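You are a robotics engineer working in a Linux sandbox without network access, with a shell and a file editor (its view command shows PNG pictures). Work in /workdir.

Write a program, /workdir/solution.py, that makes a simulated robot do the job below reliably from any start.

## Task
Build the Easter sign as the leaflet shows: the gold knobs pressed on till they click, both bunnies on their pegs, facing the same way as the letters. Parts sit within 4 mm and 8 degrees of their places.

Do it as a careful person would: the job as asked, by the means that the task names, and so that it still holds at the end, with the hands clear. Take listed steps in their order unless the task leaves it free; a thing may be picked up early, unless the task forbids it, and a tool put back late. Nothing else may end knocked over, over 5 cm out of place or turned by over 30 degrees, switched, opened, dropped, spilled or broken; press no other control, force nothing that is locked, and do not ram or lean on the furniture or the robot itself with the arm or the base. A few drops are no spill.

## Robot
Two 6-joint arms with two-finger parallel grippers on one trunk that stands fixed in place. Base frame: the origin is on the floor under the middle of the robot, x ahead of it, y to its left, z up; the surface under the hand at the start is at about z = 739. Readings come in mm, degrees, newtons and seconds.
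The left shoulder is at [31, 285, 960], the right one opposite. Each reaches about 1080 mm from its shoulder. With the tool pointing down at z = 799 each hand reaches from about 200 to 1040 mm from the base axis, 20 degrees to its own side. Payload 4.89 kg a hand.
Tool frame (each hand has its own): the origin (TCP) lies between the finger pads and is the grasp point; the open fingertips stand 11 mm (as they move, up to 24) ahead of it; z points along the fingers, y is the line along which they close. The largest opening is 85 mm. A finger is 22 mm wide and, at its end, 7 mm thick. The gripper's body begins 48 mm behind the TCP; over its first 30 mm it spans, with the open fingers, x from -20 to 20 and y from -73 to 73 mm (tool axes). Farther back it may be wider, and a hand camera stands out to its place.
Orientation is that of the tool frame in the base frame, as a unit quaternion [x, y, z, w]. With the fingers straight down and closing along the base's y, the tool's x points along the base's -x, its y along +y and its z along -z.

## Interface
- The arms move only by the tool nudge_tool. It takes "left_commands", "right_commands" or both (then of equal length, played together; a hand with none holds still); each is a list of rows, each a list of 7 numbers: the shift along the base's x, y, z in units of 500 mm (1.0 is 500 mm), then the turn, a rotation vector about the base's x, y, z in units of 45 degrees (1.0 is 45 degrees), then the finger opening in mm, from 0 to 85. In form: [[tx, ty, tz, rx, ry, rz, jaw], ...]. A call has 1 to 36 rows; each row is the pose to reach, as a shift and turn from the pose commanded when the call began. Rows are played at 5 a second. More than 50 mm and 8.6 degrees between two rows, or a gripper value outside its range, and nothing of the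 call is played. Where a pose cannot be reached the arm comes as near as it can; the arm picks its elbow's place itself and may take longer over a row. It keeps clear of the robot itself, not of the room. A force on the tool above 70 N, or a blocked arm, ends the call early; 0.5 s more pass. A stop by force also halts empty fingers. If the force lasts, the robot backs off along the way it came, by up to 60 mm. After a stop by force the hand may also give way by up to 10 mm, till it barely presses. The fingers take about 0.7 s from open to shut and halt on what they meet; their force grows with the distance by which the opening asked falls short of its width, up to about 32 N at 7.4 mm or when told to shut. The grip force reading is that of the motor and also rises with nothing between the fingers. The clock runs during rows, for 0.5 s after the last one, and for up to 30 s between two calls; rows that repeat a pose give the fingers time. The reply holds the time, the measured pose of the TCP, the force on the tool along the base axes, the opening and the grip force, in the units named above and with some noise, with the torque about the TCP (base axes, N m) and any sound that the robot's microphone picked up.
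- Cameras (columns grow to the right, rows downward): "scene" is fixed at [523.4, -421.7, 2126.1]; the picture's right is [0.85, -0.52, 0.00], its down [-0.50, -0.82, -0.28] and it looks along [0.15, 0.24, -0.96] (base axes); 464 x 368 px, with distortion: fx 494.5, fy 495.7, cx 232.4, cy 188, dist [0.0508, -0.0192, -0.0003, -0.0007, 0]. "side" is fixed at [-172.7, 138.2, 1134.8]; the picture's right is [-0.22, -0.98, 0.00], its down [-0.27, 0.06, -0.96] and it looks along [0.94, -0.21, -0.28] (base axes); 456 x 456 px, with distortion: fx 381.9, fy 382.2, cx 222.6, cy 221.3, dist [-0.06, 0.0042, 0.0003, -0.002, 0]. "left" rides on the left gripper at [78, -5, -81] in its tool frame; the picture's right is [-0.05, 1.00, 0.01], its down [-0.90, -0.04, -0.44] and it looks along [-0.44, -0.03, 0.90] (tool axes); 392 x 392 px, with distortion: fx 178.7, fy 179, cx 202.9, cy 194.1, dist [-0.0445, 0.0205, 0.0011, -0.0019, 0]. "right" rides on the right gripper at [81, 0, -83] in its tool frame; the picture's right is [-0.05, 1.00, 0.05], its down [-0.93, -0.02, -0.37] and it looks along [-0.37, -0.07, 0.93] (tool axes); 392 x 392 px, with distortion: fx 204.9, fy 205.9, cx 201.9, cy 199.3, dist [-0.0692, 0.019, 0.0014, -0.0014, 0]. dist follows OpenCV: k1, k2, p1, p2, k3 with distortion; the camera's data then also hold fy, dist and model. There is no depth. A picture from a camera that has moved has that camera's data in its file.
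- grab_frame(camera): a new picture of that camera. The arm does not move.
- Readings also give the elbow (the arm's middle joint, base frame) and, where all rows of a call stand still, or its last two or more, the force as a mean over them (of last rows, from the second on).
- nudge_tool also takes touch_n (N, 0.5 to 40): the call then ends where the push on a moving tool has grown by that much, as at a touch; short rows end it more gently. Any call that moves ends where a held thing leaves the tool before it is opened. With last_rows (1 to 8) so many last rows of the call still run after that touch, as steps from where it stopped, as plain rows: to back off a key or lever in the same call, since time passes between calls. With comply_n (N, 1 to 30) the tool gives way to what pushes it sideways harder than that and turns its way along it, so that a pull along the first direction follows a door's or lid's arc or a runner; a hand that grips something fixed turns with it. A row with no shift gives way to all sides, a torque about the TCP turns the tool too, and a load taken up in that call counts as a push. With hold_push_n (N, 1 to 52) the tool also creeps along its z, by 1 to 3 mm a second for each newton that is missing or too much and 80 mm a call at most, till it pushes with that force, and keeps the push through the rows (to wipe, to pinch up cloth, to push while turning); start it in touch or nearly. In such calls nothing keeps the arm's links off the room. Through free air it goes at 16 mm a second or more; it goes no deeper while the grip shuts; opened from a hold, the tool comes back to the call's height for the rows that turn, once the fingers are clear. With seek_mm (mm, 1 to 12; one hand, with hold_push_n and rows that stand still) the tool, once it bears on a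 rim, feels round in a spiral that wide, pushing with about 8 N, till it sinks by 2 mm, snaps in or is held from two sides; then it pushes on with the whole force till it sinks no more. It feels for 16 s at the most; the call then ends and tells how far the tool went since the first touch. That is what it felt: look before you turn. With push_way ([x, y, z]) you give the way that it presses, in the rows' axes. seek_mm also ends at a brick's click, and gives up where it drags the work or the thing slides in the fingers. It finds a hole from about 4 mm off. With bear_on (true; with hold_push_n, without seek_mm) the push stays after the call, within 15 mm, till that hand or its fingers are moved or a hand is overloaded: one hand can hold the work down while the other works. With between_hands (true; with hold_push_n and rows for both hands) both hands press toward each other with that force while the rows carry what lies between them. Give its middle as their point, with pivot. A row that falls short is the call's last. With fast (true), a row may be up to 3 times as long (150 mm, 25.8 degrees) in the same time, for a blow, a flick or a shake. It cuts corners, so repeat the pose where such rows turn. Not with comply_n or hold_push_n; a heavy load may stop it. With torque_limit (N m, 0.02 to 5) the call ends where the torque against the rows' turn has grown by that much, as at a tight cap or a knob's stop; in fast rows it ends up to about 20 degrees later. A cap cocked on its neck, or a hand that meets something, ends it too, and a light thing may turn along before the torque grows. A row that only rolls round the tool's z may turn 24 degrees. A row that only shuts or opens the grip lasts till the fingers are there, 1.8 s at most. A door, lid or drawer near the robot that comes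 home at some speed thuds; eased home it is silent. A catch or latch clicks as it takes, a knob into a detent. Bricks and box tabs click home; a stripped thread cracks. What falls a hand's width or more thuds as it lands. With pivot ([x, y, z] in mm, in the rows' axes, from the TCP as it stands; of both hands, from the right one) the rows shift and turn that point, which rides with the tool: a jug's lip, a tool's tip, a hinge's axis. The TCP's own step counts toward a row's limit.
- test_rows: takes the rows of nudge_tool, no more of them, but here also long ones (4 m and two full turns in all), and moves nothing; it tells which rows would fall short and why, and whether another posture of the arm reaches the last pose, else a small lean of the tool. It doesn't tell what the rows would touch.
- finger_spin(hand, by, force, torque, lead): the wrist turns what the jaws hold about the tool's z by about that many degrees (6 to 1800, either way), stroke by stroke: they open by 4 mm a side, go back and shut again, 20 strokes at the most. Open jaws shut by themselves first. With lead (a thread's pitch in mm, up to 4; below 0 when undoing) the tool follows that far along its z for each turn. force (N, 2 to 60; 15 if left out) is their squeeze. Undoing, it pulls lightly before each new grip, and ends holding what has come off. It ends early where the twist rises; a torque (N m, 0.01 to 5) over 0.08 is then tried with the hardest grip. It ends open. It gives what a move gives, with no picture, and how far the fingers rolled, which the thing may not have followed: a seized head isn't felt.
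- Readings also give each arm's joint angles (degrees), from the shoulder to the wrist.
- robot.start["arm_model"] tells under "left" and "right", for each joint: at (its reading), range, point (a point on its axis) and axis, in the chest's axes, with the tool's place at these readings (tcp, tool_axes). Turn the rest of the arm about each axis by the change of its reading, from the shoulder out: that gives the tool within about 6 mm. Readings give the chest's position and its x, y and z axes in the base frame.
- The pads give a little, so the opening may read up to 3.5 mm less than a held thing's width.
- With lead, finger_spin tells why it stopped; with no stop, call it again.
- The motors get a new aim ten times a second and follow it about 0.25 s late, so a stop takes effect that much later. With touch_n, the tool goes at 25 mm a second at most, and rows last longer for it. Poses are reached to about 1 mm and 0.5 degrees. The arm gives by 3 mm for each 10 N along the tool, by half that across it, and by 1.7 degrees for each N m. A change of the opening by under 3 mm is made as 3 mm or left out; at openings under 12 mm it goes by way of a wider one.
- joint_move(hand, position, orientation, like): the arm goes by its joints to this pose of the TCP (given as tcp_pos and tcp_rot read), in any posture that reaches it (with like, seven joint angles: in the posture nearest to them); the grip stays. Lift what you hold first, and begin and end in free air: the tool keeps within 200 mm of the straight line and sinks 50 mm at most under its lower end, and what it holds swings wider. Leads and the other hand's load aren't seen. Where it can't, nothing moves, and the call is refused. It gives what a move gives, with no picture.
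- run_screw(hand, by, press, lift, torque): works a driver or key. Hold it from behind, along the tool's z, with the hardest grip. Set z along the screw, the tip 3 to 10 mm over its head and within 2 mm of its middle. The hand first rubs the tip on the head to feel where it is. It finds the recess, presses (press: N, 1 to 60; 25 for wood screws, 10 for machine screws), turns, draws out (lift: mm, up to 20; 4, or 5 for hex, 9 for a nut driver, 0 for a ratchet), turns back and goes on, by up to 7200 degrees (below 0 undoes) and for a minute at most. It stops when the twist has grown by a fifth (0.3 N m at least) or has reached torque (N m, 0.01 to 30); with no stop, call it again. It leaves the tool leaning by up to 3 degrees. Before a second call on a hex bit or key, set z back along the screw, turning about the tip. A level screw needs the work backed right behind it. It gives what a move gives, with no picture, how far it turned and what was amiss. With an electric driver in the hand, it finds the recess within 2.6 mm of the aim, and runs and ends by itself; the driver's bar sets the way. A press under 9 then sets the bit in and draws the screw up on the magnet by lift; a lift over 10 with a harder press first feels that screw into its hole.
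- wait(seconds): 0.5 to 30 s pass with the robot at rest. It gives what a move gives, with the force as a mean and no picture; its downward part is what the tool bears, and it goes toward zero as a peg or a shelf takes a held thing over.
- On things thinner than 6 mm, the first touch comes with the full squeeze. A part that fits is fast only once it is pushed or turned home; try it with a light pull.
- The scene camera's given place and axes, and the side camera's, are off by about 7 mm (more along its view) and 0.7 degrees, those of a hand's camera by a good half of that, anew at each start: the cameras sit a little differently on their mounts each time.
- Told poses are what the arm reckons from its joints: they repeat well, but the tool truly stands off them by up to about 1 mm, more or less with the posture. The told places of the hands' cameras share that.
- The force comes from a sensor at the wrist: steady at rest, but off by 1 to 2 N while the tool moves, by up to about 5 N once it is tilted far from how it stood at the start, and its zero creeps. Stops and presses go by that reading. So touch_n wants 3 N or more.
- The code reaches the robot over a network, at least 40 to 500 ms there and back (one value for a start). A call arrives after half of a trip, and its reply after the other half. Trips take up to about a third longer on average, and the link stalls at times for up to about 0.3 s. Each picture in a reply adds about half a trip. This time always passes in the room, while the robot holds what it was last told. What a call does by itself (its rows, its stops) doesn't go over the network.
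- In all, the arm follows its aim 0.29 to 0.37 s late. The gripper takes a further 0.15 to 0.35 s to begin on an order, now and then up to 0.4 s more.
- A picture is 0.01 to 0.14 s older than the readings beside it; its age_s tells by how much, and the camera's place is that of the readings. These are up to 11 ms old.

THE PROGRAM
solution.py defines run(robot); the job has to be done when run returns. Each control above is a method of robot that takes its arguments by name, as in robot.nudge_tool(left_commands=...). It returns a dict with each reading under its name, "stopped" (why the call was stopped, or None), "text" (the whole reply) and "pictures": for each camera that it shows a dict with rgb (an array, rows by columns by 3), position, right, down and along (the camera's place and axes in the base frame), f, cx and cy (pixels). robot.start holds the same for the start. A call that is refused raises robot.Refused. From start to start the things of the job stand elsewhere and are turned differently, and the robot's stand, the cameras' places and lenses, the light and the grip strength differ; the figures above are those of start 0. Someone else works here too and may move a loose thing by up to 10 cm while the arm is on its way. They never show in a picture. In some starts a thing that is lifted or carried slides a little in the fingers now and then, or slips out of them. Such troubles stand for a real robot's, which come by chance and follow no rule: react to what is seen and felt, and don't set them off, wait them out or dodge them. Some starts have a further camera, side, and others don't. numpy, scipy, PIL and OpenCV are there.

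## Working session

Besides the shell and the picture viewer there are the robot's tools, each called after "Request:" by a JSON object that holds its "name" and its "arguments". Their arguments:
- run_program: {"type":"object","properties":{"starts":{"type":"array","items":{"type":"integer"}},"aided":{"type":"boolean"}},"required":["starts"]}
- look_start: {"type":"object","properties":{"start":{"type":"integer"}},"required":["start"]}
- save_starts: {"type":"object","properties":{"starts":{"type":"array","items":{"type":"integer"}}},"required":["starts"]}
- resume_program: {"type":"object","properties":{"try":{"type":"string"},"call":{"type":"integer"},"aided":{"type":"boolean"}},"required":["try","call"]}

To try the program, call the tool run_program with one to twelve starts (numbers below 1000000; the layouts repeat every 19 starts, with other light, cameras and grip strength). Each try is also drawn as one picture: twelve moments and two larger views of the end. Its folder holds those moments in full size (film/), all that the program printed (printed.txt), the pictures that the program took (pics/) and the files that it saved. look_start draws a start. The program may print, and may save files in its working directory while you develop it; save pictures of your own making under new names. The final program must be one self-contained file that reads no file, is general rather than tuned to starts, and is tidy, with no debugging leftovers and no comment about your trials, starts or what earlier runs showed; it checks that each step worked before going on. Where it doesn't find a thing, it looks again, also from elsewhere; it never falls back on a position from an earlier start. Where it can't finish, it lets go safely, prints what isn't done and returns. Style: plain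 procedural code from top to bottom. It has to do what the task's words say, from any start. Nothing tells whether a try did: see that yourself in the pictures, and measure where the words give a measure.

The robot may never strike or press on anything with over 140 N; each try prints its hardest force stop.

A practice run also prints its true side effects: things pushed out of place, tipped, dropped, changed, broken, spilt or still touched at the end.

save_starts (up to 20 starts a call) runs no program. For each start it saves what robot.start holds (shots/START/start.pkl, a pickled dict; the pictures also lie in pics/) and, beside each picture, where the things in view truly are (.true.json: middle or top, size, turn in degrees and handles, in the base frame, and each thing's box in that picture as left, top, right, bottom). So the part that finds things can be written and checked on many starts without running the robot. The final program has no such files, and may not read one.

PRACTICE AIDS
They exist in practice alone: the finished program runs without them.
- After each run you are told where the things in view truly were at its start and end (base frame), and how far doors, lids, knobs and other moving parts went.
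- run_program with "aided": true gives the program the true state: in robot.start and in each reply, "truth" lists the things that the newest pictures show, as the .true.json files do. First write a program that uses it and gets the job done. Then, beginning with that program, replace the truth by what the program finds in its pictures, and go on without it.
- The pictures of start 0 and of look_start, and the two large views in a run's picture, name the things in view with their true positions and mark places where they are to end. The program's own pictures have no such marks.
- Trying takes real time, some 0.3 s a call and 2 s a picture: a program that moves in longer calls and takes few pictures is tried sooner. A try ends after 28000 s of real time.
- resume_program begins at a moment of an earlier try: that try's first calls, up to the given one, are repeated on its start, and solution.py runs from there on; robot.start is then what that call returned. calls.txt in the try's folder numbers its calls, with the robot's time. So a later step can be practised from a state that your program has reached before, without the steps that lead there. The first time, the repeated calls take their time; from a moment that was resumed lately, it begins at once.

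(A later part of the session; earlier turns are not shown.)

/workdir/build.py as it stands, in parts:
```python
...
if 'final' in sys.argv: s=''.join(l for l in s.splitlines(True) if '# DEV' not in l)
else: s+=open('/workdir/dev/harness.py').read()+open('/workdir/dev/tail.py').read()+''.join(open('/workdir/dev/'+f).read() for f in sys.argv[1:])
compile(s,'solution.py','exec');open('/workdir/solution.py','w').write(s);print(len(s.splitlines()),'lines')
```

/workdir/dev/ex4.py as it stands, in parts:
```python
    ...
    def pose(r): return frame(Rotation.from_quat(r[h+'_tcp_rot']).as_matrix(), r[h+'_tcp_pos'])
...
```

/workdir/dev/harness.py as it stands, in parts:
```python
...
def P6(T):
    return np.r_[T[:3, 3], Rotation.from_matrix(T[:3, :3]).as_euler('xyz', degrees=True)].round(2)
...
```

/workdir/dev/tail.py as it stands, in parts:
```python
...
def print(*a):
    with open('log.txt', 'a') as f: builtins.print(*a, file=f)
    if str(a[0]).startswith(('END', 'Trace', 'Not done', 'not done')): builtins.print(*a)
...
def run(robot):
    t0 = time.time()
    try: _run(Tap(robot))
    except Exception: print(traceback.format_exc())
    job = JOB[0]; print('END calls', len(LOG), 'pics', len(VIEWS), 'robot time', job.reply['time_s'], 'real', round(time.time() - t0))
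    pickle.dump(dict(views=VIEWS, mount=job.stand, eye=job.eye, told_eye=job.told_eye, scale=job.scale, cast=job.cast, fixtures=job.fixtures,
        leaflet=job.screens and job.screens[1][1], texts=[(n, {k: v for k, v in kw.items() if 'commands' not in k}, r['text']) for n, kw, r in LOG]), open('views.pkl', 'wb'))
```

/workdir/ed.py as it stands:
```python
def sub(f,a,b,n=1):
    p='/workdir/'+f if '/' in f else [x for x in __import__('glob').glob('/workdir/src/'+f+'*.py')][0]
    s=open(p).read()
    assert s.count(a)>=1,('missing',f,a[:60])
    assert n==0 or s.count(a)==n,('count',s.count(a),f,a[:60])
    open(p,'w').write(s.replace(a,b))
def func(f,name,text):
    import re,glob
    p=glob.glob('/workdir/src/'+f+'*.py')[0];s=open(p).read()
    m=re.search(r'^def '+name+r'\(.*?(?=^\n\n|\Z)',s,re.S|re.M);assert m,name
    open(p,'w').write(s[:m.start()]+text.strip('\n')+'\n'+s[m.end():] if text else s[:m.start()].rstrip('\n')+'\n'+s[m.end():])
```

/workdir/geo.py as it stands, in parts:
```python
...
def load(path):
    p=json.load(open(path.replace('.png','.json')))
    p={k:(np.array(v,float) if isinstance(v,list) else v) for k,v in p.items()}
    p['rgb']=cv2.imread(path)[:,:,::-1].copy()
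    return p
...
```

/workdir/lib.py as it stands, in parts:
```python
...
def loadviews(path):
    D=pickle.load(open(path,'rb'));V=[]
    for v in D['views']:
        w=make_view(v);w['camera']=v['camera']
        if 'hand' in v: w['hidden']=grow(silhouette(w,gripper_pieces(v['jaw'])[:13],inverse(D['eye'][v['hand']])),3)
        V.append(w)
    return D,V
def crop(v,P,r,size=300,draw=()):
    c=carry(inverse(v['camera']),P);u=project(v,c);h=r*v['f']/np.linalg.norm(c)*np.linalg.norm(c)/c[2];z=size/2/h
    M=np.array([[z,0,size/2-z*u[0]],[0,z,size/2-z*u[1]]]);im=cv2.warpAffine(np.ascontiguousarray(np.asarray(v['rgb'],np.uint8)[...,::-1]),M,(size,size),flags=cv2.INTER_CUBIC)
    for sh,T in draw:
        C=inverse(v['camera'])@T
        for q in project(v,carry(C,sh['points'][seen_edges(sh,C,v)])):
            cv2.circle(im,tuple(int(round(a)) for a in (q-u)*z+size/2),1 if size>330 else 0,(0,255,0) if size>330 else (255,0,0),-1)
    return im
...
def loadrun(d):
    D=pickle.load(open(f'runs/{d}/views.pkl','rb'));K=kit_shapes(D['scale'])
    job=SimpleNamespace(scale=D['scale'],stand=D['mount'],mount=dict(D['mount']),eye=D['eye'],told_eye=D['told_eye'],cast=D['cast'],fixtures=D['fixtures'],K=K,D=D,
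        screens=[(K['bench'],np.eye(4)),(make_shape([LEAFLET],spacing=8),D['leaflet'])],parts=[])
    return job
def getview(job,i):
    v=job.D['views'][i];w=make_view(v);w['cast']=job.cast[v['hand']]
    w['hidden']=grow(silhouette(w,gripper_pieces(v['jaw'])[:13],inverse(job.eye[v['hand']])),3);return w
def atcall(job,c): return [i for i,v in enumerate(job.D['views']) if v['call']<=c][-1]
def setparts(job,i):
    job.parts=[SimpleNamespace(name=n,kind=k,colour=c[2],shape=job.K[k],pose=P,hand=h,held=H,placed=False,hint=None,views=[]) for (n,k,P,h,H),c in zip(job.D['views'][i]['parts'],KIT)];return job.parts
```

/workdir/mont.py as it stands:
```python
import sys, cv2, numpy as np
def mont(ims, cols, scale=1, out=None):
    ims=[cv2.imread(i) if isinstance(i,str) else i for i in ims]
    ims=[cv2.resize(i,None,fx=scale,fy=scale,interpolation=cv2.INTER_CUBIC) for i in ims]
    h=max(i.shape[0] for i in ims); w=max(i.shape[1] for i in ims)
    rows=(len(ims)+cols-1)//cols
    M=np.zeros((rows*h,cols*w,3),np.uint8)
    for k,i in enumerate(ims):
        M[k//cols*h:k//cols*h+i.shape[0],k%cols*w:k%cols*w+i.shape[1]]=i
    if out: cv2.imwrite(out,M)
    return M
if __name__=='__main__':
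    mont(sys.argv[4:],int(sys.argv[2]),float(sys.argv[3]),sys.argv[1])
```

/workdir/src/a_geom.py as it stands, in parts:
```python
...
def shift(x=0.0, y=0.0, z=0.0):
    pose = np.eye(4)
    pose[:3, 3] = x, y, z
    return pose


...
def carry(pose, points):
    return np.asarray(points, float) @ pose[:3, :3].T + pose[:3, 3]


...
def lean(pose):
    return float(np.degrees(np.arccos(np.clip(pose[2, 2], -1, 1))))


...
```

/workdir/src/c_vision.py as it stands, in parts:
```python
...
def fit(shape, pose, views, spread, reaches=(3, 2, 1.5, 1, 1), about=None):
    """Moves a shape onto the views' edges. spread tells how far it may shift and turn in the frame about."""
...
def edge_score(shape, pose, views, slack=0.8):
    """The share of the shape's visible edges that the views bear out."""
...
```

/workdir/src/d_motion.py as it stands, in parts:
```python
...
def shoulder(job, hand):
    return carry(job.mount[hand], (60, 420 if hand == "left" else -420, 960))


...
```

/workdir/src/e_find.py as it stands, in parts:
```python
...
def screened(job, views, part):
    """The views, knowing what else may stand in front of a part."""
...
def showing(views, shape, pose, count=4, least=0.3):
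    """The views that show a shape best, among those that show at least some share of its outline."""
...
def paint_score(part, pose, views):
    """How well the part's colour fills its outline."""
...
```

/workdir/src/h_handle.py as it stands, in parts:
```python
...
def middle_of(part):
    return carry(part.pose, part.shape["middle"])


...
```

Request:
{"name": "run_program", "arguments": {"starts": [0,1,2,3,5,6,8,9], "aided": true}}

```text
start 0: the program ran to its end; ended at 264 s after 117 calls; force stops 0; side effects: es post1 is still touched; picture: runs/011_start0/film.png
truly, at the start (base frame, mm): fence post middle [626.0, 306.0, 787.0], turned -61.0 degrees; fence post middle [576.0, 272.0, 787.0], turned 124.0 degrees; fence rail middle [682.0, -74.0, 761.0], turned 128.0 degrees; fence picket middle [676.0, 244.0, 801.0], turned -56.0 degrees; fence picket middle [641.0, 220.0, 801.0], turned -56.0 degrees; fence picket middle [607.0, 197.0, 801.0], turned -56.0 degrees; fence picket middle [572.0, 173.0, 801.0], turned -56.0 degrees; fence picket middle [537.0, 150.0, 801.0], turned -56.0 degrees; pink letter middle [1066.0, -254.0, 767.0], turned -64.0 degrees; yellow letter middle [800.0, -268.0, 775.0], turned 131.0 degrees; green letter middle [1037.0, -156.0, 767.0], turned -36.0 degrees; blue letter middle [1061.0, -200.0, 767.0], turned 117.0 degrees; purple letter middle [872.0, -356.0, 775.0], turned 66.0 degrees; orange letter middle [839.0, -250.0, 775.0], turned 125.0 degrees; black bunny middle [484.0, 219.0, 774.0], turned 147.0 degrees; beige bunny middle [695.0, -222.0, 774.0], turned 163.0 degrees
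truly, at the end (base frame, mm): fence post middle [732.0, 126.0, 798.0], turned -146.0 degrees; fence post middle [575.0, 271.0, 831.0], turned 123.0 degrees; fence rail middle [682.0, -74.0, 761.0], turned 128.0 degrees; fence picket middle [676.0, 244.0, 801.0], turned -56.0 degrees; fence picket middle [641.0, 220.0, 801.0], turned -56.0 degrees; fence picket middle [607.0, 197.0, 801.0], turned -56.0 degrees; fence picket middle [572.0, 173.0, 801.0], turned -56.0 degrees; fence picket middle [537.0, 150.0, 801.0], turned -56.0 degrees; pink letter middle [1066.0, -254.0, 767.0], turned -64.0 degrees; yellow letter middle [800.0, -268.0, 775.0], turned 131.0 degrees; green letter middle [1037.0, -156.0, 767.0], turned -36.0 degrees; blue letter middle [1061.0, -200.0, 767.0], turned 117.0 degrees; purple letter middle [872.0, -356.0, 775.0], turned 66.0 degrees; orange letter middle [839.0, -250.0, 775.0], turned 125.0 degrees; black bunny middle [484.0, 219.0, 774.0], turned 147.0 degrees; beige bunny middle [695.0, -222.0, 774.0], turned 163.0 degrees
Traceback (most recent call last):
  File "solution.py", line 1416, in run
    try: _run(Tap(robot))
         ~~~~^^^^^^^^^^^^
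  File "solution.py", line 1372, in run
    if not install(job, name, goal):
           ~~~~~~~^^^^^^^^^^^^^^^^^
  File "solution.py", line 1351, in install
    put(job, part, move)
    ~~~^^^^^^^^^^^^^^^^^
  File "solution.py", line 1317, in put
    travel(job, hand, over(entry + 22))
    ~~~~~~^^^^^^^^^^^^^^^^^^^^^^^^^^^^^
  File "solution.py", line 630, in travel
    raise RuntimeError("no free way for the %s hand" % hand)
RuntimeError: no free way for the left hand

END calls 118 pics 39 robot time 263.5 real 259

start 1: the program ran to its end; ended at 965 s after 444 calls; force stops 0; side effects: none; picture: runs/011_start1/film.png
truly, at the start (base frame, mm): fence post middle [716.0, 417.0, 798.0], turned 102.0 degrees; fence post middle [654.0, 404.0, 798.0], turned -169.0 degrees; fence rail middle [624.0, 56.0, 771.0], turned 106.0 degrees; fence picket middle [740.0, 337.0, 813.0], turned -78.0 degrees; fence picket middle [697.0, 328.0, 813.0], turned -78.0 degrees; fence picket middle [654.0, 319.0, 813.0], turned -78.0 degrees; fence picket middle [611.0, 310.0, 813.0], turned -78.0 degrees; fence picket middle [568.0, 302.0, 813.0], turned -78.0 degrees; pink letter middle [648.0, -314.0, 786.0], turned -61.0 degrees; yellow letter middle [873.0, -201.0, 786.0], turned 100.0 degrees; green letter middle [902.0, -148.0, 778.0], turned 152.0 degrees; blue letter middle [788.0, -264.0, 786.0], turned -80.0 degrees; purple letter middle [653.0, -225.0, 786.0], turned 21.0 degrees; orange letter middle [944.0, -222.0, 754.0], turned -78.0 degrees; black bunny middle [578.0, 418.0, 785.0], turned 119.0 degrees; beige bunny middle [581.0, -91.0, 785.0], turned 6.0 degrees
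truly, at the end (base frame, mm): fence post middle [747.0, 202.0, 810.0], turned 102.0 degrees; fence post middle [800.0, -50.0, 810.0], turned -170.0 degrees; fence rail middle [774.0, 75.0, 839.0], turned 102.0 degrees; fence picket middle [755.0, 163.0, 825.0], turned -78.0 degrees; fence picket middle [764.0, 119.0, 825.0], turned -78.0 degrees; fence picket middle [773.0, 76.0, 825.0], turned -78.0 degrees; fence picket middle [782.0, 31.0, 825.0], turned -78.0 degrees; fence picket middle [791.0, -12.0, 825.0], turned -78.0 degrees; pink letter middle [694.0, 164.0, 798.0], turned -78.0 degrees; yellow letter middle [702.0, 124.0, 798.0], turned -78.0 degrees; green letter middle [710.0, 84.0, 798.0], turned -78.0 degrees; blue letter middle [718.0, 44.0, 798.0], turned 102.0 degrees; purple letter middle [726.0, 3.0, 798.0], turned -78.0 degrees; orange letter middle [944.0, -222.0, 754.0], turned -78.0 degrees; black bunny middle [578.0, 418.0, 785.0], turned 119.0 degrees; beige bunny middle [581.0, -91.0, 785.0], turned 6.0 degrees
Traceback (most recent call last):
  File "solution.py", line 1416, in run
    try: _run(Tap(robot))
         ~~~~^^^^^^^^^^^^
  File "solution.py", line 1372, in run
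    if not install(job, name, goal):
           ~~~~~~~^^^^^^^^^^^^^^^^^
  File "solution.py", line 1350, in install
    if pick(job, part, move):
       ~~~~^^^^^^^^^^^^^^^^^
  File "solution.py", line 1285, in pick
    travel(job, hand, moved(pose, above * UP))
    ~~~~~~^^^^^^^^^^^^^^^^^^^^^^^^^^^^^^^^^^^^
  File "solution.py", line 630, in travel
    raise RuntimeError("no free way for the %s hand" % hand)
RuntimeError: no free way for the right hand

END calls 445 pics 150 robot time 964.8 real 840

start 2: the program ran to its end; ended at 174 s after 78 calls; force stops 0; side effects: none; picture: runs/011_start2/film.png
truly, at the start (base frame, mm): fence post middle [800.0, 460.0, 794.0], turned 91.0 degrees; fence post middle [739.0, 455.0, 794.0], turned 96.0 degrees; fence rail middle [668.0, 126.0, 768.0], turned 102.0 degrees; fence picket middle [815.0, 381.0, 809.0], turned -84.0 degrees; fence picket middle [772.0, 377.0, 809.0], turned -84.0 degrees; fence picket middle [730.0, 373.0, 809.0], turned -84.0 degrees; fence picket middle [688.0, 369.0, 809.0], turned -84.0 degrees; fence picket middle [645.0, 365.0, 809.0], turned -84.0 degrees; pink letter middle [939.0, -204.0, 775.0], turned 134.0 degrees; yellow letter middle [692.0, -173.0, 782.0], turned 139.0 degrees; green letter middle [931.0, -153.0, 775.0], turned -58.0 degrees; blue letter middle [676.0, -235.0, 782.0], turned 98.0 degrees; purple letter middle [861.0, -124.0, 782.0], turned -84.0 degrees; orange letter middle [776.0, -247.0, 782.0], turned -8.0 degrees; black bunny middle [569.0, 380.0, 781.0], turned -47.0 degrees; beige bunny middle [697.0, -298.0, 776.0], turned 4.0 degrees
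truly, at the end (base frame, mm): fence post middle [801.0, 460.0, 794.0], turned 96.0 degrees; fence post middle [739.0, 455.0, 794.0], turned 96.0 degrees; fence rail middle [668.0, 126.0, 768.0], turned 102.0 degrees; fence picket middle [815.0, 381.0, 809.0], turned -84.0 degrees; fence picket middle [772.0, 377.0, 809.0], turned -84.0 degrees; fence picket middle [730.0, 373.0, 809.0], turned -84.0 degrees; fence picket middle [688.0, 369.0, 809.0], turned -84.0 degrees; fence picket middle [645.0, 365.0, 809.0], turned -84.0 degrees; pink letter middle [939.0, -204.0, 775.0], turned 134.0 degrees; yellow letter middle [692.0, -173.0, 782.0], turned 139.0 degrees; green letter middle [931.0, -153.0, 775.0], turned -58.0 degrees; blue letter middle [676.0, -235.0, 782.0], turned 98.0 degrees; purple letter middle [861.0, -124.0, 782.0], turned -84.0 degrees; orange letter middle [776.0, -247.0, 782.0], turned -8.0 degrees; black bunny middle [569.0, 380.0, 781.0], turned -47.0 degrees; beige bunny middle [697.0, -298.0, 776.0], turned 4.0 degrees
Traceback (most recent call last):
  File "solution.py", line 1416, in run
    try: _run(Tap(robot))
         ~~~~^^^^^^^^^^^^
  File "solution.py", line 1372, in run
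    if not install(job, name, goal):
           ~~~~~~~^^^^^^^^^^^^^^^^^
  File "solution.py", line 1351, in install
    put(job, part, move)
    ~~~^^^^^^^^^^^^^^^^^
  File "solution.py", line 1317, in put
    travel(job, hand, over(entry + 22))
    ~~~~~~^^^^^^^^^^^^^^^^^^^^^^^^^^^^^
  File "solution.py", line 632, in travel
    raise RuntimeError("the %s hand was held up: %s" % (hand, job.reply["stopped"] or "it fell short"))
RuntimeError: the left hand was held up: stopped in row 5 (left hand): the held thing left the tool; the commanded pose is now the measured one

END calls 79 pics 31 robot time 174.4 real 262

start 3: the program ran to its end; ended at 224 s after 101 calls; force stops 0; side effects: es post1 is still touched; picture: runs/011_start3/film.png
truly, at the start (base frame, mm): fence post middle [754.0, 333.0, 786.0], turned 8.0 degrees; fence post middle [694.0, 331.0, 786.0], turned -178.0 degrees; fence rail middle [620.0, -23.0, 760.0], turned 101.0 degrees; fence picket middle [765.0, 254.0, 800.0], turned -88.0 degrees; fence picket middle [723.0, 253.0, 800.0], turned -88.0 degrees; fence picket middle [681.0, 251.0, 800.0], turned -88.0 degrees; fence picket middle [639.0, 249.0, 800.0], turned -88.0 degrees; fence picket middle [597.0, 247.0, 800.0], turned -88.0 degrees; pink letter middle [609.0, -328.0, 774.0], turned 154.0 degrees; yellow letter middle [831.0, -297.0, 766.0], turned -85.0 degrees; green letter middle [865.0, -344.0, 766.0], turned -17.0 degrees; blue letter middle [783.0, -244.0, 774.0], turned 92.0 degrees; purple letter middle [647.0, -325.0, 774.0], turned 92.0 degrees; orange letter middle [713.0, -247.0, 774.0], turned 92.0 degrees; black bunny middle [520.0, 148.0, 772.0], turned 124.0 degrees; beige bunny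 middle [516.0, -176.0, 772.0], turned 167.0 degrees
truly, at the end (base frame, mm): fence post middle [750.0, 125.0, 797.0], turned 2.0 degrees; fence post middle [694.0, 331.0, 830.0], turned -178.0 degrees; fence rail middle [620.0, -23.0, 760.0], turned 101.0 degrees; fence picket middle [765.0, 254.0, 800.0], turned -88.0 degrees; fence picket middle [723.0, 253.0, 800.0], turned -88.0 degrees; fence picket middle [681.0, 251.0, 800.0], turned -88.0 degrees; fence picket middle [639.0, 249.0, 800.0], turned -88.0 degrees; fence picket middle [597.0, 247.0, 800.0], turned -88.0 degrees; pink letter middle [609.0, -328.0, 774.0], turned 154.0 degrees; yellow letter middle [831.0, -297.0, 766.0], turned -85.0 degrees; green letter middle [865.0, -344.0, 766.0], turned -17.0 degrees; blue letter middle [783.0, -244.0, 774.0], turned 92.0 degrees; purple letter middle [647.0, -325.0, 774.0], turned 92.0 degrees; orange letter middle [713.0, -247.0, 774.0], turned 92.0 degrees; black bunny middle [520.0, 148.0, 772.0], turned 124.0 degrees; beige bunny middle [516.0, -176.0, 772.0], turned 167.0 degrees
Traceback (most recent call last):
  File "solution.py", line 1416, in run
    try: _run(Tap(robot))
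         ~~~~^^^^^^^^^^^^
  File "solution.py", line 1372, in run
    if not install(job, name, goal):
           ~~~~~~~^^^^^^^^^^^^^^^^^
  File "solution.py", line 1351, in install
    put(job, part, move)
    ~~~^^^^^^^^^^^^^^^^^
  File "solution.py", line 1317, in put
    travel(job, hand, over(entry + 22))
    ~~~~~~^^^^^^^^^^^^^^^^^^^^^^^^^^^^^
  File "solution.py", line 630, in travel
    raise RuntimeError("no free way for the %s hand" % hand)
RuntimeError: no free way for the left hand

END calls 102 pics 39 robot time 223.9 real 240

start 5: the program ran to its end; ended at 216 s after 97 calls; force stops 0; side effects: none; picture: runs/011_start5/film.png
truly, at the start (base frame, mm): fence post middle [748.0, 214.0, 785.0], turned 92.0 degrees; fence post middle [683.0, 218.0, 785.0], turned -99.0 degrees; fence rail middle [533.0, -117.0, 754.0], turned 80.0 degrees; fence picket middle [750.0, 129.0, 800.0], turned -94.0 degrees; fence picket middle [705.0, 132.0, 800.0], turned -94.0 degrees; fence picket middle [660.0, 134.0, 800.0], turned -94.0 degrees; fence picket middle [616.0, 137.0, 800.0], turned -94.0 degrees; fence picket middle [557.0, 131.0, 800.0], turned -105.0 degrees; pink letter middle [640.0, -399.0, 772.0], turned -95.0 degrees; yellow letter middle [810.0, -435.0, 740.0], turned 110.0 degrees; green letter middle [787.0, -406.0, 750.0], turned 170.0 degrees; blue letter middle [778.0, -501.0, 764.0], turned 106.0 degrees; purple letter middle [483.0, -497.0, 772.0], turned 48.0 degrees; orange letter middle [502.0, -441.0, 772.0], turned 131.0 degrees; black bunny middle [438.0, -424.0, 771.0], turned 101.0 degrees; beige bunny middle [474.0, 119.0, 771.0], turned 35.0 degrees
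truly, at the end (base frame, mm): fence post middle [721.0, -7.0, 797.0], turned 86.0 degrees; fence post middle [683.0, 218.0, 785.0], turned -99.0 degrees; fence rail middle [533.0, -117.0, 754.0], turned 80.0 degrees; fence picket middle [750.0, 129.0, 800.0], turned -94.0 degrees; fence picket middle [705.0, 132.0, 800.0], turned -94.0 degrees; fence picket middle [660.0, 134.0, 800.0], turned -94.0 degrees; fence picket middle [616.0, 137.0, 800.0], turned -94.0 degrees; fence picket middle [557.0, 131.0, 800.0], turned -105.0 degrees; pink letter middle [640.0, -399.0, 772.0], turned -95.0 degrees; yellow letter middle [810.0, -435.0, 740.0], turned 110.0 degrees; green letter middle [787.0, -406.0, 750.0], turned 170.0 degrees; blue letter middle [778.0, -501.0, 764.0], turned 106.0 degrees; purple letter middle [483.0, -497.0, 772.0], turned 48.0 degrees; orange letter middle [502.0, -441.0, 772.0], turned 131.0 degrees; black bunny middle [438.0, -424.0, 771.0], turned 101.0 degrees; beige bunny middle [474.0, 119.0, 771.0], turned 35.0 degrees
Traceback (most recent call last):
  File "solution.py", line 1416, in run
    try: _run(Tap(robot))
         ~~~~^^^^^^^^^^^^
  File "solution.py", line 1372, in run
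    if not install(job, name, goal):
           ~~~~~~~^^^^^^^^^^^^^^^^^
  File "solution.py", line 1344, in install
    if not locate(job, part, move and move.hand):
           ~~~~~~^^^^^^^^^^^^^^^^^^^^^^^^^^^^^^^
  File "solution.py", line 1255, in locate
    review(job, look_at(job, part, hand))
                ~~~~~~~^^^^^^^^^^^^^^^^^
  File "solution.py", line 1235, in look_at
    return look_closely(job, middle_of(part), hand)
  File "solution.py", line 1223, in look_closely
    travel(job, hand, pose)
    ~~~~~~^^^^^^^^^^^^^^^^^
  File "solution.py", line 630, in travel
    raise RuntimeError("no free way for the %s hand" % hand)
RuntimeError: no free way for the right hand

END calls 98 pics 34 robot time 216.4 real 264

start 6: the program ran to its end; ended at 619 s after 276 calls; force stops 0; side effects: es picket3 is still touched; picture: runs/011_start6/film.png
truly, at the start (base frame, mm): fence post middle [796.0, 424.0, 798.0], turned 98.0 degrees; fence post middle [732.0, 415.0, 798.0], turned 103.0 degrees; fence rail middle [664.0, 58.0, 771.0], turned 109.0 degrees; fence picket middle [815.0, 341.0, 813.0], turned -82.0 degrees; fence picket middle [773.0, 335.0, 813.0], turned -81.0 degrees; fence picket middle [726.0, 329.0, 813.0], turned -82.0 degrees; fence picket middle [682.0, 323.0, 813.0], turned -82.0 degrees; fence picket middle [638.0, 317.0, 813.0], turned -82.0 degrees; pink letter middle [924.0, -238.0, 785.0], turned -50.0 degrees; yellow letter middle [705.0, -216.0, 785.0], turned -72.0 degrees; green letter middle [961.0, -195.0, 777.0], turned -86.0 degrees; blue letter middle [823.0, -275.0, 785.0], turned 98.0 degrees; purple letter middle [812.0, -196.0, 785.0], turned -82.0 degrees; orange letter middle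 [698.0, -272.0, 785.0], turned -10.0 degrees; black bunny middle [636.0, -178.0, 784.0], turned -51.0 degrees; beige bunny middle [630.0, 382.0, 784.0], turned -169.0 degrees
truly, at the end (base frame, mm): fence post middle [813.0, 203.0, 810.0], turned 98.0 degrees; fence post middle [849.0, -58.0, 810.0], turned 98.0 degrees; fence rail middle [831.0, 72.0, 839.0], turned 98.0 degrees; fence picket middle [819.0, 163.0, 825.0], turned -82.0 degrees; fence picket middle [825.0, 118.0, 825.0], turned -82.0 degrees; fence picket middle [831.0, 72.0, 825.0], turned -82.0 degrees; fence picket middle [682.0, 323.0, 859.0], turned -82.0 degrees; fence picket middle [638.0, 317.0, 813.0], turned -82.0 degrees; pink letter middle [924.0, -238.0, 785.0], turned -50.0 degrees; yellow letter middle [705.0, -216.0, 785.0], turned -72.0 degrees; green letter middle [961.0, -195.0, 777.0], turned -86.0 degrees; blue letter middle [823.0, -275.0, 785.0], turned 98.0 degrees; purple letter middle [812.0, -196.0, 785.0], turned -82.0 degrees; orange letter middle [698.0, -272.0, 785.0], turned -10.0 degrees; black bunny middle [636.0, -178.0, 784.0], turned -51.0 degrees; beige bunny middle [630.0, 382.0, 784.0], turned -169.0 degrees
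Traceback (most recent call last):
  File "solution.py", line 1416, in run
    try: _run(Tap(robot))
         ~~~~^^^^^^^^^^^^
  File "solution.py", line 1372, in run
    if not install(job, name, goal):
           ~~~~~~~^^^^^^^^^^^^^^^^^
  File "solution.py", line 1351, in install
    put(job, part, move)
    ~~~^^^^^^^^^^^^^^^^^
  File "solution.py", line 1317, in put
    travel(job, hand, over(entry + 22))
    ~~~~~~^^^^^^^^^^^^^^^^^^^^^^^^^^^^^
  File "solution.py", line 630, in travel
    raise RuntimeError("no free way for the %s hand" % hand)
RuntimeError: no free way for the left hand

END calls 277 pics 97 robot time 619.1 real 513

start 8: the program ran to its end; ended at 201 s after 91 calls; force stops 0; side effects: none; picture: runs/011_start8/film.png
truly, at the start (base frame, mm): fence post middle [732.0, 153.0, 786.0], turned 82.0 degrees; fence post middle [670.0, 161.0, 786.0], turned -103.0 degrees; fence rail middle [527.0, -181.0, 760.0], turned 84.0 degrees; fence picket middle [728.0, 72.0, 801.0], turned -98.0 degrees; fence picket middle [685.0, 78.0, 801.0], turned -98.0 degrees; fence picket middle [643.0, 84.0, 801.0], turned -98.0 degrees; fence picket middle [600.0, 89.0, 801.0], turned -98.0 degrees; fence picket middle [558.0, 95.0, 801.0], turned -98.0 degrees; pink letter middle [732.0, -493.0, 743.0], turned -71.0 degrees; yellow letter middle [463.0, -423.0, 774.0], turned 86.0 degrees; green letter middle [646.0, -508.0, 774.0], turned -100.0 degrees; blue letter middle [701.0, -565.0, 767.0], turned 122.0 degrees; purple letter middle [713.0, -459.0, 767.0], turned 102.0 degrees; orange letter middle [459.0, -480.0, 774.0], turned 83.0 degrees; black bunny middle [717.0, 236.0, 766.0], turned 131.0 degrees; beige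 bunny middle [471.0, -91.0, 773.0], turned -8.0 degrees
truly, at the end (base frame, mm): fence post middle [707.0, 155.0, 784.0], turned 84.0 degrees; fence post middle [669.0, 162.0, 787.0], turned -101.0 degrees; fence rail middle [527.0, -181.0, 760.0], turned 84.0 degrees; fence picket middle [728.0, 72.0, 801.0], turned -98.0 degrees; fence picket middle [685.0, 78.0, 801.0], turned -98.0 degrees; fence picket middle [643.0, 84.0, 801.0], turned -98.0 degrees; fence picket middle [600.0, 89.0, 801.0], turned -98.0 degrees; fence picket middle [558.0, 95.0, 801.0], turned -98.0 degrees; pink letter middle [732.0, -493.0, 743.0], turned -71.0 degrees; yellow letter middle [463.0, -423.0, 774.0], turned 86.0 degrees; green letter middle [646.0, -508.0, 774.0], turned -100.0 degrees; blue letter middle [701.0, -565.0, 767.0], turned 122.0 degrees; purple letter middle [713.0, -459.0, 767.0], turned 102.0 degrees; orange letter middle [459.0, -480.0, 774.0], turned 83.0 degrees; black bunny middle [717.0, 236.0, 766.0], turned 131.0 degrees; beige bunny middle [471.0, -91.0, 773.0], turned -8.0 degrees
Traceback (most recent call last):
  File "solution.py", line 1416, in run
    try: _run(Tap(robot))
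         ~~~~^^^^^^^^^^^^
  File "solution.py", line 1372, in run
    if not install(job, name, goal):
           ~~~~~~~^^^^^^^^^^^^^^^^^
  File "solution.py", line 1351, in install
    put(job, part, move)
    ~~~^^^^^^^^^^^^^^^^^
  File "solution.py", line 1317, in put
    travel(job, hand, over(entry + 22))
    ~~~~~~^^^^^^^^^^^^^^^^^^^^^^^^^^^^^
  File "solution.py", line 632, in travel
    raise RuntimeError("the %s hand was held up: %s" % (hand, job.reply["stopped"] or "it fell short"))
RuntimeError: the left hand was held up: stopped in row 5 (left hand): the held thing left the tool; the commanded pose is now the measured one

END calls 92 pics 34 robot time 200.7 real 271

start 9: the program ran to its end; ended at 1285 s after 606 calls; force stops 0; side effects: none; picture: runs/011_start9/film.png
truly, at the start (base frame, mm): fence post middle [706.0, 379.0, 794.0], turned 100.0 degrees; fence post middle [646.0, 368.0, 794.0], turned -75.0 degrees; fence rail middle [602.0, 8.0, 768.0], turned 95.0 degrees; fence picket middle [733.0, 302.0, 808.0], turned -80.0 degrees; fence picket middle [686.0, 294.0, 808.0], turned -80.0 degrees; fence picket middle [644.0, 286.0, 808.0], turned -80.0 degrees; fence picket middle [602.0, 279.0, 808.0], turned -80.0 degrees; fence picket middle [561.0, 271.0, 808.0], turned -80.0 degrees; pink letter middle [655.0, -330.0, 782.0], turned 8.0 degrees; yellow letter middle [846.0, -316.0, 782.0], turned 42.0 degrees; green letter middle [740.0, -329.0, 782.0], turned -131.0 degrees; blue letter middle [640.0, -280.0, 782.0], turned 0.0 degrees; purple letter middle [828.0, -268.0, 782.0], turned -79.0 degrees; orange letter middle [897.0, -228.0, 751.0], turned 92.0 degrees; black bunny middle [558.0, -177.0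, 780.0], turned 128.0 degrees; beige bunny middle [507.0, 233.0, 780.0], turned -75.0 degrees
truly, at the end (base frame, mm): fence post middle [731.0, 170.0, 805.0], turned 102.0 degrees; fence post middle [775.0, -74.0, 805.0], turned -79.0 degrees; fence rail middle [602.0, 8.0, 768.0], turned 95.0 degrees; fence picket middle [750.0, 91.0, 819.0], turned -80.0 degrees; fence picket middle [734.0, 132.0, 819.0], turned -80.0 degrees; fence picket middle [748.0, 46.0, 819.0], turned -80.0 degrees; fence picket middle [760.0, 5.0, 819.0], turned -80.0 degrees; fence picket middle [773.0, -36.0, 819.0], turned -80.0 degrees; pink letter middle [678.0, 135.0, 793.0], turned -80.0 degrees; yellow letter middle [685.0, 96.0, 793.0], turned 100.0 degrees; green letter middle [692.0, 57.0, 793.0], turned -80.0 degrees; blue letter middle [699.0, 18.0, 793.0], turned 100.0 degrees; purple letter middle [706.0, -21.0, 793.0], turned -80.0 degrees; orange letter middle [713.0, -59.0, 793.0], turned -80.0 degrees; black bunny middle [676.0, 196.0, 805.0], turned 9.0 degrees; beige bunny middle [733.0, -118.0, 805.0], turned 9.0 degrees
not done: rail
END calls 607 pics 202 robot time 1285.2 real 1047
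```

```bash
cd /workdir; cat > lg.sh <<'E'
cut -c1-${W:-170} /workdir/runs/$1/log.txt | tr -s ' ' | grep -v 'touch$' | sed -e 's/\[ /[/g' -e 's/ \]/]/g' -e 's/; the commanded pose is now the measured one//'
E
for s in 2 8; do echo == $s; sh lg.sh 011_start$s | tail -14; done; echo == 9;  sh lg.sh 011_start9 | grep -A5 '^rail' | head -20; for s in 0 1 3 5 6 9; do echo == $s; sh lg.sh 011_start$s | grep -E 'hold|#.*(heard|left the|reach)|^[a-z]' | awk '/^[a-z]/{n=$1} /hold/{if($5<0.55||$4<0.3)print n,$0} /^ #/{print}' ; done; python3 -c "
import pickle
D=pickle.load(open('runs/011_start2/views.pkl','rb'))
for n,k,t in D['texts'][-5:]: print(n,k,[l for l in t.split('\n') if l.startswith(('left_tcp_pos','left_fing','left_grip','time','left_wrist_f'))])"
```

```text
== 2
 File "solution.py", line 1372, in run
 if not install(job, name, goal):
 ~~~~~~~^^^^^^^^^^^^^^^^^
 File "solution.py", line 1351, in install
 put(job, part, move)
 ~~~^^^^^^^^^^^^^^^^^
 File "solution.py", line 1317, in put
 travel(job, hand, over(entry + 22))
 ~~~~~~^^^^^^^^^^^^^^^^^^^^^^^^^^^^^
 File "solution.py", line 632, in travel
 raise RuntimeError("the %s hand was held up: %s" % (hand, job.reply["stopped"] or "it fell short"))
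RuntimeError: the left hand was held up: stopped in row 5 (left hand): the held thing left the tool

END calls 79 pics 31 robot time 174.4 real 262
== 8
 File "solution.py", line 1372, in run
 if not install(job, name, goal):
 ~~~~~~~^^^^^^^^^^^^^^^^^
 File "solution.py", line 1351, in install
 put(job, part, move)
 ~~~^^^^^^^^^^^^^^^^^
 File "solution.py", line 1317, in put
 travel(job, hand, over(entry + 22))
 ~~~~~~^^^^^^^^^^^^^^^^^^^^^^^^^^^^^
 File "solution.py", line 632, in travel
 raise RuntimeError("the %s hand was held up: %s" % (hand, job.reply["stopped"] or "it fell short"))
RuntimeError: the left hand was held up: stopped in row 5 (left hand): the held thing left the tool

END calls 92 pics 34 robot time 200.7 real 271
== 9
rail left 20 [12.09 -120.89 -13.01 0. 0. 174.78] # 125
 still 1 0.62 [0.5 0.2]
 still 1 0.31 [0.4 0.2]
rail left 20 [12.09 -120.9 -12.99 -0. 0. 174.78] # 144
 still 1 0.66 [0.6 0.2]
 still 1 0.3 [0.3 0.2]
rail left 20 [12.1 -120.89 -13.02 0. 0. 174.78] # 158
 still 1 0.62 [0.6 0.2]
 still 1 0.3 [0.3 0.2]
rail left 20 [12.09 -120.9 -13. 0. 0. 174.78] # 172
 still 1 0.58 [0.5 0.2]
 still 1 0.29 [0.5 0.2]
not done: rail
knob left 19 [-154.27 -196.3 -23.33 0. 0. 0.] # 184
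 still 1 0.04 [0.6 0.]
== 0
== 1
knob  hold hover 156 0.45 0.54 [1.4 0.09 -1.9 0. 0.18 0.]
 #158 heard: snap
 #183 heard: snap
== 3
== 5
== 6
knob  hold hover 183 0.36 0.52 [1.73 -0.04 -1.41 0. 0.09 -0.]
 #185 heard: thud
== 9
 #214 heard: snap
 #239 heard: snap
black  hold hover 568 0.47 0.52 [0.8 -0.01 -1.1 -0.05 -0.16 0.03]
beige  hold lifted 594 0.33 0.41 [-0.99 0.31 0.88 0.23 -0.42 0.07]
beige  hold hover 597 0.35 0.43 [-0.97 0.18 0.76 0.24 -0.97 -0.1]
grab_frame {'camera': 'left'} []
nudge_tool {} ['time_s: 169.7', 'left_tcp_pos: [800.4, 460.5, 817.4]', 'left_wrist_force: [0.3, 0.0, 0.1]', 'left_finger_gap: 15.2', 'left_gripper_force: 28.0']
nudge_tool {} ['time_s: 172.6', 'left_tcp_pos: [800.2, 460.3, 862.6]', 'left_wrist_force: [-0.3, -0.3, 0.0]', 'left_finger_gap: 15.2', 'left_gripper_force: 27.9']
grab_frame {'camera': 'left'} []
nudge_tool {} ['time_s: 174.4', 'left_tcp_pos: [800.3, 452.1, 962.8]', 'left_wrist_force: [0.0, 0.0, 0.4]', 'left_finger_gap: 0.0', 'left_gripper_force: 20.6']
```

```bash
cd /workdir; export OMP_NUM_THREADS=1 OPENBLAS_NUM_THREADS=1; python3 - <<'E'
from ed import *
sub('dev/tail.py',"print(traceback.format_exc())","print('Trace', [(f.name, f.lineno) for f in traceback.extract_tb(__import__('sys').exc_info()[2])][2:], traceback.format_exc().splitlines()[-1])")
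E
for s in 2 8; do echo == $s; sh lg.sh 011_start$s | sed '/^Trace/,$d' | tail -12; done; echo == 9;  sh lg.sh 011_start9 | grep -A9 '^knob' | head -14; echo == 6; sh lg.sh 011_start6 | grep -A9 '^knob'; cat > t13.py <<'E'
# true in-hand offset (tool frame) for tagged pictures
from lib import *
for d in sys.argv[1:]:
    job=loadrun(d);out=[]
    for i,v in enumerate(job.D['views']):
        p=[p for p in setparts(job,i) if p.hand]
        if p:
            p=p[0];m=carry(v['tool']@p.held,p.shape['middle']);M=job.stand[v['hand']]
            c=[(carry(M,t['centre']),t) for t in v['truth'] if p.name.split()[0] in t['name']]
            if c:
                c,t=min(c,key=lambda c:np.linalg.norm(c[0]-m));e=(c-m)@v['tool'][:3,:3]
                if np.abs(e).max()>1.7 or abs(t['tilt']-lean(v['tool']@p.held))>2: out.append('%s #%d %s %s t%d'%(p.name,v['call'],v['tag'],e.round(1),t['tilt']))
    print(d,'; '.join(out))
E
python3 t13.py 010_start4 011_start{0,1,2,3,5,6,8,9}
```

```text
== 2
post left 4 [-336.3 47.22 -24.04 0. 0. -4.64] # 70
 still 1 0.79 [0.2 0.1]
 still 1 0.88 [0.4 0.3]
 gap 0.1 [-0.12 0.12 0.03] [-0.11 0.22 0.09 0.08 -0.04 -0.16]
 hold lifted 77 0.73 0.83 [0.13 0.11 0.14 0.21 0.79 -0.08]
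 #78 stopped in row 5 (left hand): the held thing left the tool
== 8
post left 9 [-338.16 47.34 -23.92 -0. 0. -0.26] # 83
 still 1 0.79 [0.3 0.2]
 still 1 0.86 [0.3 0.1]
 gap 0.1 [-0.04 -0.02 0.5] [0.04 -0.48 0.61 0.01 0.04 0.03]
 hold lifted 90 0.6 0.81 [0.02 -0.17 0.63 -0.58 1.48 0.08]
 #91 heard: thud | stopped in row 5 (left hand): the held thing left the tool
== 9
knob left 19 [-154.27 -196.3 -23.33 0. 0. 0.] # 184
 still 1 0.04 [0.6 0.]
knob left 19 [-94.28 -191.76 -23.79 0. 0. 0.] # 202
 still 1 0.79 [1.4 0.]
 still 1 0.7 [1.1 0.]
 gap 0.4 [-0.08 0.19 0.46] [-0.85 0.49 -0.47 0.08 0.06 -0.09]
 hold lifted 209 0.53 0.71 [1.95 -0.04 -2.16 0. 0.04 0.]
 hold hover 212 0.59 0.74 [1.43 -0.03 -1.38 0. 0.06 -0.]
 short [0.87 -0.2 2.01 -0.02 -0.1 0.1] [0.32 0.04 2.7]
 #214 heard: snap
 short [2.47 0.55 -2.3 0.08 -0.67 -0.01] [0.22 -1. 25.47]
 => [0.43 -0.16 0.77 -0. 0. -0.01]
knob right 26 [257.84 -154.62 -23.44 0. 0. 0.] # 227
 still 1 0.75 [0.5 0.]
== 6
knob left 31 [-255.4 -171.7 -25.06 0. 0. 0.] # 146
 still 1 0.81 [0.6 0.]
 still 1 0.75 [0.8 0.]
 gap 0.1 [0.39 0.55 0.27] [-0.29 -1.05 0.12 0.12 -0.03 0.04]
 hold lifted 153 0.55 0.63 [0.16 0.12 -0.81 -0.01 -0. 0.]
 hold hover 156 0.62 0.66 [-0.04 0.11 0.04 -0.01 0.09 -0.]
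 short [-0.22 0.43 0.8 0.1 -0.23 0.41] [0.3 -0.04 -0.1]
 short [-1.91 0.61 0.23 -0.1 1.28 -0.13] [0.03 -0. 24.09]
 => [-0.36 -0.49 1.26 0. 0. -0.13]
knob right 41 [-40.31 -249.71 -30.82 0. 0. 0.] # 171
 still 1 0.67 [0.9 0.1]
 still 1 0.59 [1.5 0.]
 gap 0.9 [0.35 0.78 0.18] [-0.11 0.57 -0.21 0.1 0.04 -0.3]
 hold lifted 180 0.59 0.81 [2.21 -0.03 -2.32 0. 0.14 -0.]
 hold hover 183 0.36 0.52 [1.73 -0.04 -1.41 0. 0.09 -0.]
 short [0.82 0.55 11.96 -0.26 -0.54 -0.13] [-0.38 0.15 1.7]
 #185 heard: thud
 => [48.51 8.76 -84.35 0. 0. -120.]
picket left 14 [-268.48 59.4 -24.4 2.48 -0.06 -0.09] # 197
010_start4 rail #138 lifted [ 0.4  0.5 -1. ] t0; rail #140 over [-0.1  0.7 -1.4] t3; rail #142 hover [-0.   0.5 -0.8] t3; picket #222 lifted [ 1.  -0.   2.8] t3; picket #224 over [0.5 0.2 2. ] t0; picket #226 hover [0.6 0.7 1.8] t0; picket #274 lifted [-0.3  0.2  2.9] t3; picket #276 over [-0.4  0.5  2.8] t0; picket #278 hover [-0.5  0.6  2.7] t0; picket #281 in [0.2 0.7 2.4] t0; picket #300 lifted [0.7 0.5 3.6] t3; picket #302 over [0.8 0.  5.7] t1; picket #304 hover [0.7 0.7 5.8] t1; picket #307 in [0.6 0.4 5.4] t1; picket #326 lifted [-0.  -0.2  2.5] t3; picket #328 over [-0.6  0.3  2.2] t0; picket #330 hover [-0.6  0.4  2.8] t0; picket #333 in [-0.3  0.6  1.9] t0; yellow A #384 hover [-0.  -0.6 -1.8] t1; black bunny #542 in [ 0.4 -0.3 -1.8] t0
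011_start0 
011_start1 blue T #402 lifted [-1.8  0.3  0.3] t0
011_start2 
011_start3 
011_start5 
011_start6 picket #231 hover [ 0.1 -0.7  1.8] t0
011_start8 
011_start9 green S #431 hover [ 0.5 -0.4 -2. ] t0; purple E #476 lifted [-0.3 -0.2 -1.7] t0; orange R #543 hover [ 2.7 -0.6 -1. ] t1
```

```bash
cd /workdir; export OMP_NUM_THREADS=1 OPENBLAS_NUM_THREADS=1; rm -f v/a.png; python3 -c "
from lib import *
job=loadrun('011_start6');ims=[];s=job.scale;print(s)
i=atcall(job,171)
for k in (i-1,i,i+1,i+2): ims.append(crop(getview(job,k),np.array([-40.3,-249.7,-23]),20,200))
for k in (i+3,i+4):
    v=getview(job,k);p=[p for p in setparts(job,k) if p.hand][0];ims.append(crop(v,carry(v['tool']@p.held,(0,0,8)),20,200))
i=atcall(job,146)
for k in (i-1,i,i+2): ims.append(crop(getview(job,k),np.array([-255.4,-171.7,-17]),20,200))
for k in (i+4,i+5,i+6): ims.append(crop(getview(job,k),np.array([-132,36,72])*s,30,200))
mont(ims,6,1,'v/a.png')
import json
print([ (t['name'],t['tilt'],t['size'],t['foot_top_z']) for t in job.D['views'][-1]['truth']][:3])
"; cat shots/6/pics/000_scene.true.json | python3 -c "import json,sys; j=json.load(sys.stdin); print([k for k in j], [t['name'] for t in j['things']])"; ls runs/011_start8/film
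```

```text
0.9932073049209829
[('fence post', 0, [16.0, 16.0, 86.0], [767.0, 853.0]), ('fence post', 0, [16.0, 16.0, 86.0], [767.0, 853.0]), ('fence rail', 0, [288.0, 20.0, 8.0], [835.0, 843.0])]
['time_s', 'things'] ['fence post', 'fence post', 'fence rail', 'fence picket', 'fence picket', 'fence picket', 'fence picket', 'fence picket', 'pink letter', 'yellow letter', 'green letter', 'blue letter', 'purple letter', 'orange letter', 'black bunny', 'beige bunny']
00_0s.png
01_15s.png
02_30s.png
03_41s.png
04_52s.png
05_69s.png
06_85s.png
07_100s.png
08_116s.png
09_157s.png
10_187s.png
11_201s.png
```

View /workdir/v/a.png

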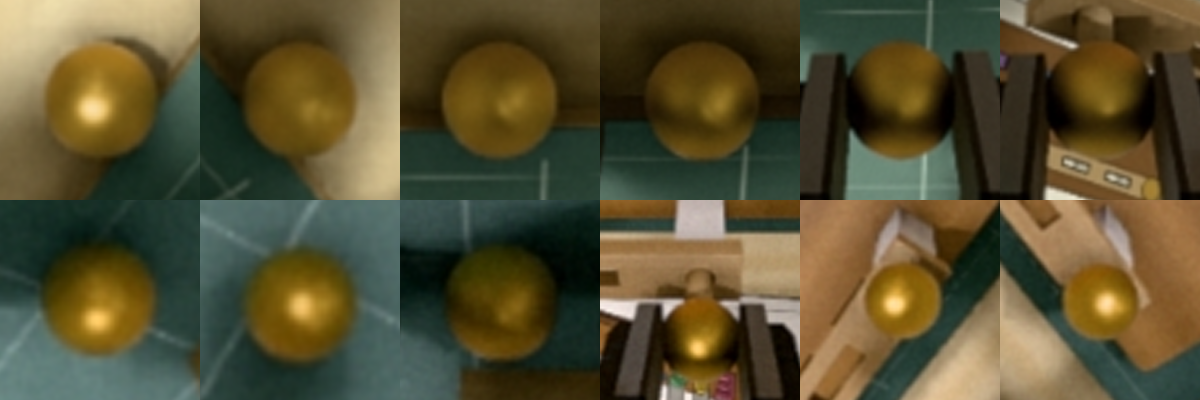

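```bash
cd /workdir; export OMP_NUM_THREADS=1 OPENBLAS_NUM_THREADS=1; rm -f v/a.png; python3 -c "
from lib import *
for s in (0,1,2,4,5,7,8,9,15,18):
    job=pickle.load(open(f'v/job{s}.pkl','rb'));print(s,[(p.pose[:3,3]/job.scale).round(1).tolist() for p in job.parts if p.kind=='knob'])
job=loadrun('011_start6');ims=[];s=job.scale
i=atcall(job,197);P=[p.pose for p in setparts(job,i+1) if p.kind=='knob'];P=min(P,key=lambda T:T[2,3]);c=carry(P,(0,0,8));print(c)
V=[getview(job,k) for k in range(atcall(job,186)+1,len(job.D['views']))]
for v in V: v['screens']=job.screens
for v in showing(V,job.K['knob'],P,3): ims.append(crop(v,c,20,200))
import glob
for d in ('006','007','008'):
    D=pickle.load(open(f'runs/{d}_start12/views.pkl','rb'));print(d,[(k,v['tag'],v['hand'][0]) for k,v in enumerate(D['views']) if 'knob' in str(v['tag']) or 'ball' in str(v['tag'])][:30])
ims.append(cv2.resize(cv2.imread('runs/011_start8/film/11_201s.png'),(200,200)))
mont(ims,6,1,'v/a.png')
"
```

```text
0 [[-170.4, -108.9, -25.3], [26.5, -222.7, -25.1]]
1 [[-179.7, -197.3, -25.6], [304.9, -204.9, -25.1]]
2 [[-62.5, 87.5, -25.2], [-143.0, -230.9, -25.2]]
4 [[-124.9, -207.2, -25.4], [183.2, -179.1, -25.3]]
5 [[159.5, -159.0, -25.7], [20.8, -221.5, -25.1]]
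7 [[108.2, -169.8, -25.6], [38.1, -236.9, -25.0]]
8 [[-186.1, -95.2, -25.2], [248.0, -233.4, -25.1]]
9 [[-164.3, -208.9, -25.4], [274.4, -164.5, -26.2]]
15 [[225.8, -93.3, -25.5], [-214.6, -259.0, -33.0]]
18 [[-93.3, -198.5, -25.4], [-54.6, -234.1, -25.3]]
[ 99.26  73.38 -13.78]
006 [(18, 'knob', 'r'), (19, 'knob', 'r'), (20, 'knob pre', 'r'), (21, 'knob held', 'r')]Traceback (most recent call last):
  File "<string>", line 12, in <module>
    D=pickle.load(open(f'runs/{d}_start12/views.pkl','rb'));print(d,[(k,v['tag'],v['hand'][0]) for k,v in enumerate(D['views']) if 'knob' in str(v['tag']) or 'ball' in str(v['tag'])][:30])
                  ~~~~^^^^^^^^^^^^^^^^^^^^^^^^^^^^^^^^^^^^
FileNotFoundError: [Errno 2] No such file or directory: 'runs/007_start12/views.pkl'
```

View /workdir/v/a.png

```text
The path /workdir/v/a.png does not exist. Please provide a valid path.
```

```bash
cd /workdir; export OMP_NUM_THREADS=1 OPENBLAS_NUM_THREADS=1; rm -f v/a.png; python3 -c "
from lib import *
ims=[]
for s,n in ((18,'blue T'),(15,'pink E')):
    job=pickle.load(open(f'v/job{s}.pkl','rb'));p=[p for p in job.parts if p.name==n][0];print(P6(p.pose),P6(job.screens[1][1]),shoulder(job,'right'),shoulder(job,'left'))
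    D,V=loadviews(f'runs/009_start{s}/views.pkl')
    ims.append(crop(showing(V,p.shape,p.pose)[0],middle_of(p),130,300))
job=loadrun('011_start9');i=atcall(job,125)
for k in (i+1,i+2):
    v=getview(job,k);p=[p for p in setparts(job,k) if p.kind=='rail'][0];screened(job,[v],p)
    Q=fit(p.shape,p.pose,[v],[.5]*6);print(edge_score(p.shape,Q,[v]),paint_score(p,Q,[v]))
ims.append(crop(v,middle_of(p)+(30,0,0),80,300,[(p.shape,Q)]))
job=loadrun('011_start6');c=np.array([99.26,73.38,-13.78])
V=[getview(job,k) for k in range(atcall(job,186)+1,len(job.D['views']))]
for v in V: v['screens']=job.screens
ims.append(mont([crop(v,c,20,150) for v in showing(V,job.K['knob'],shift(*c)@shift(z=-8),4)],2))
mont(ims,4,1,'v/a.png')
"
```

```text
[ 243.24  107.26  -27.49   90.17    0.29 -163.65] [ -9.51 121.46 -29.36   0.     0.     1.67] [ 316.23 -795.21  194.71] [-498.26 -595.91  193.09]
[257.59 137.7  -26.06 -89.94   0.43  -8.16] [-68.76 128.99 -27.14   0.     0.    -5.67] [ 313.4  -792.48  183.78] [-519.7  -703.03  183.56]
0.9039487872311653 0.24394527
0.8905130112067265 0.030844782
```

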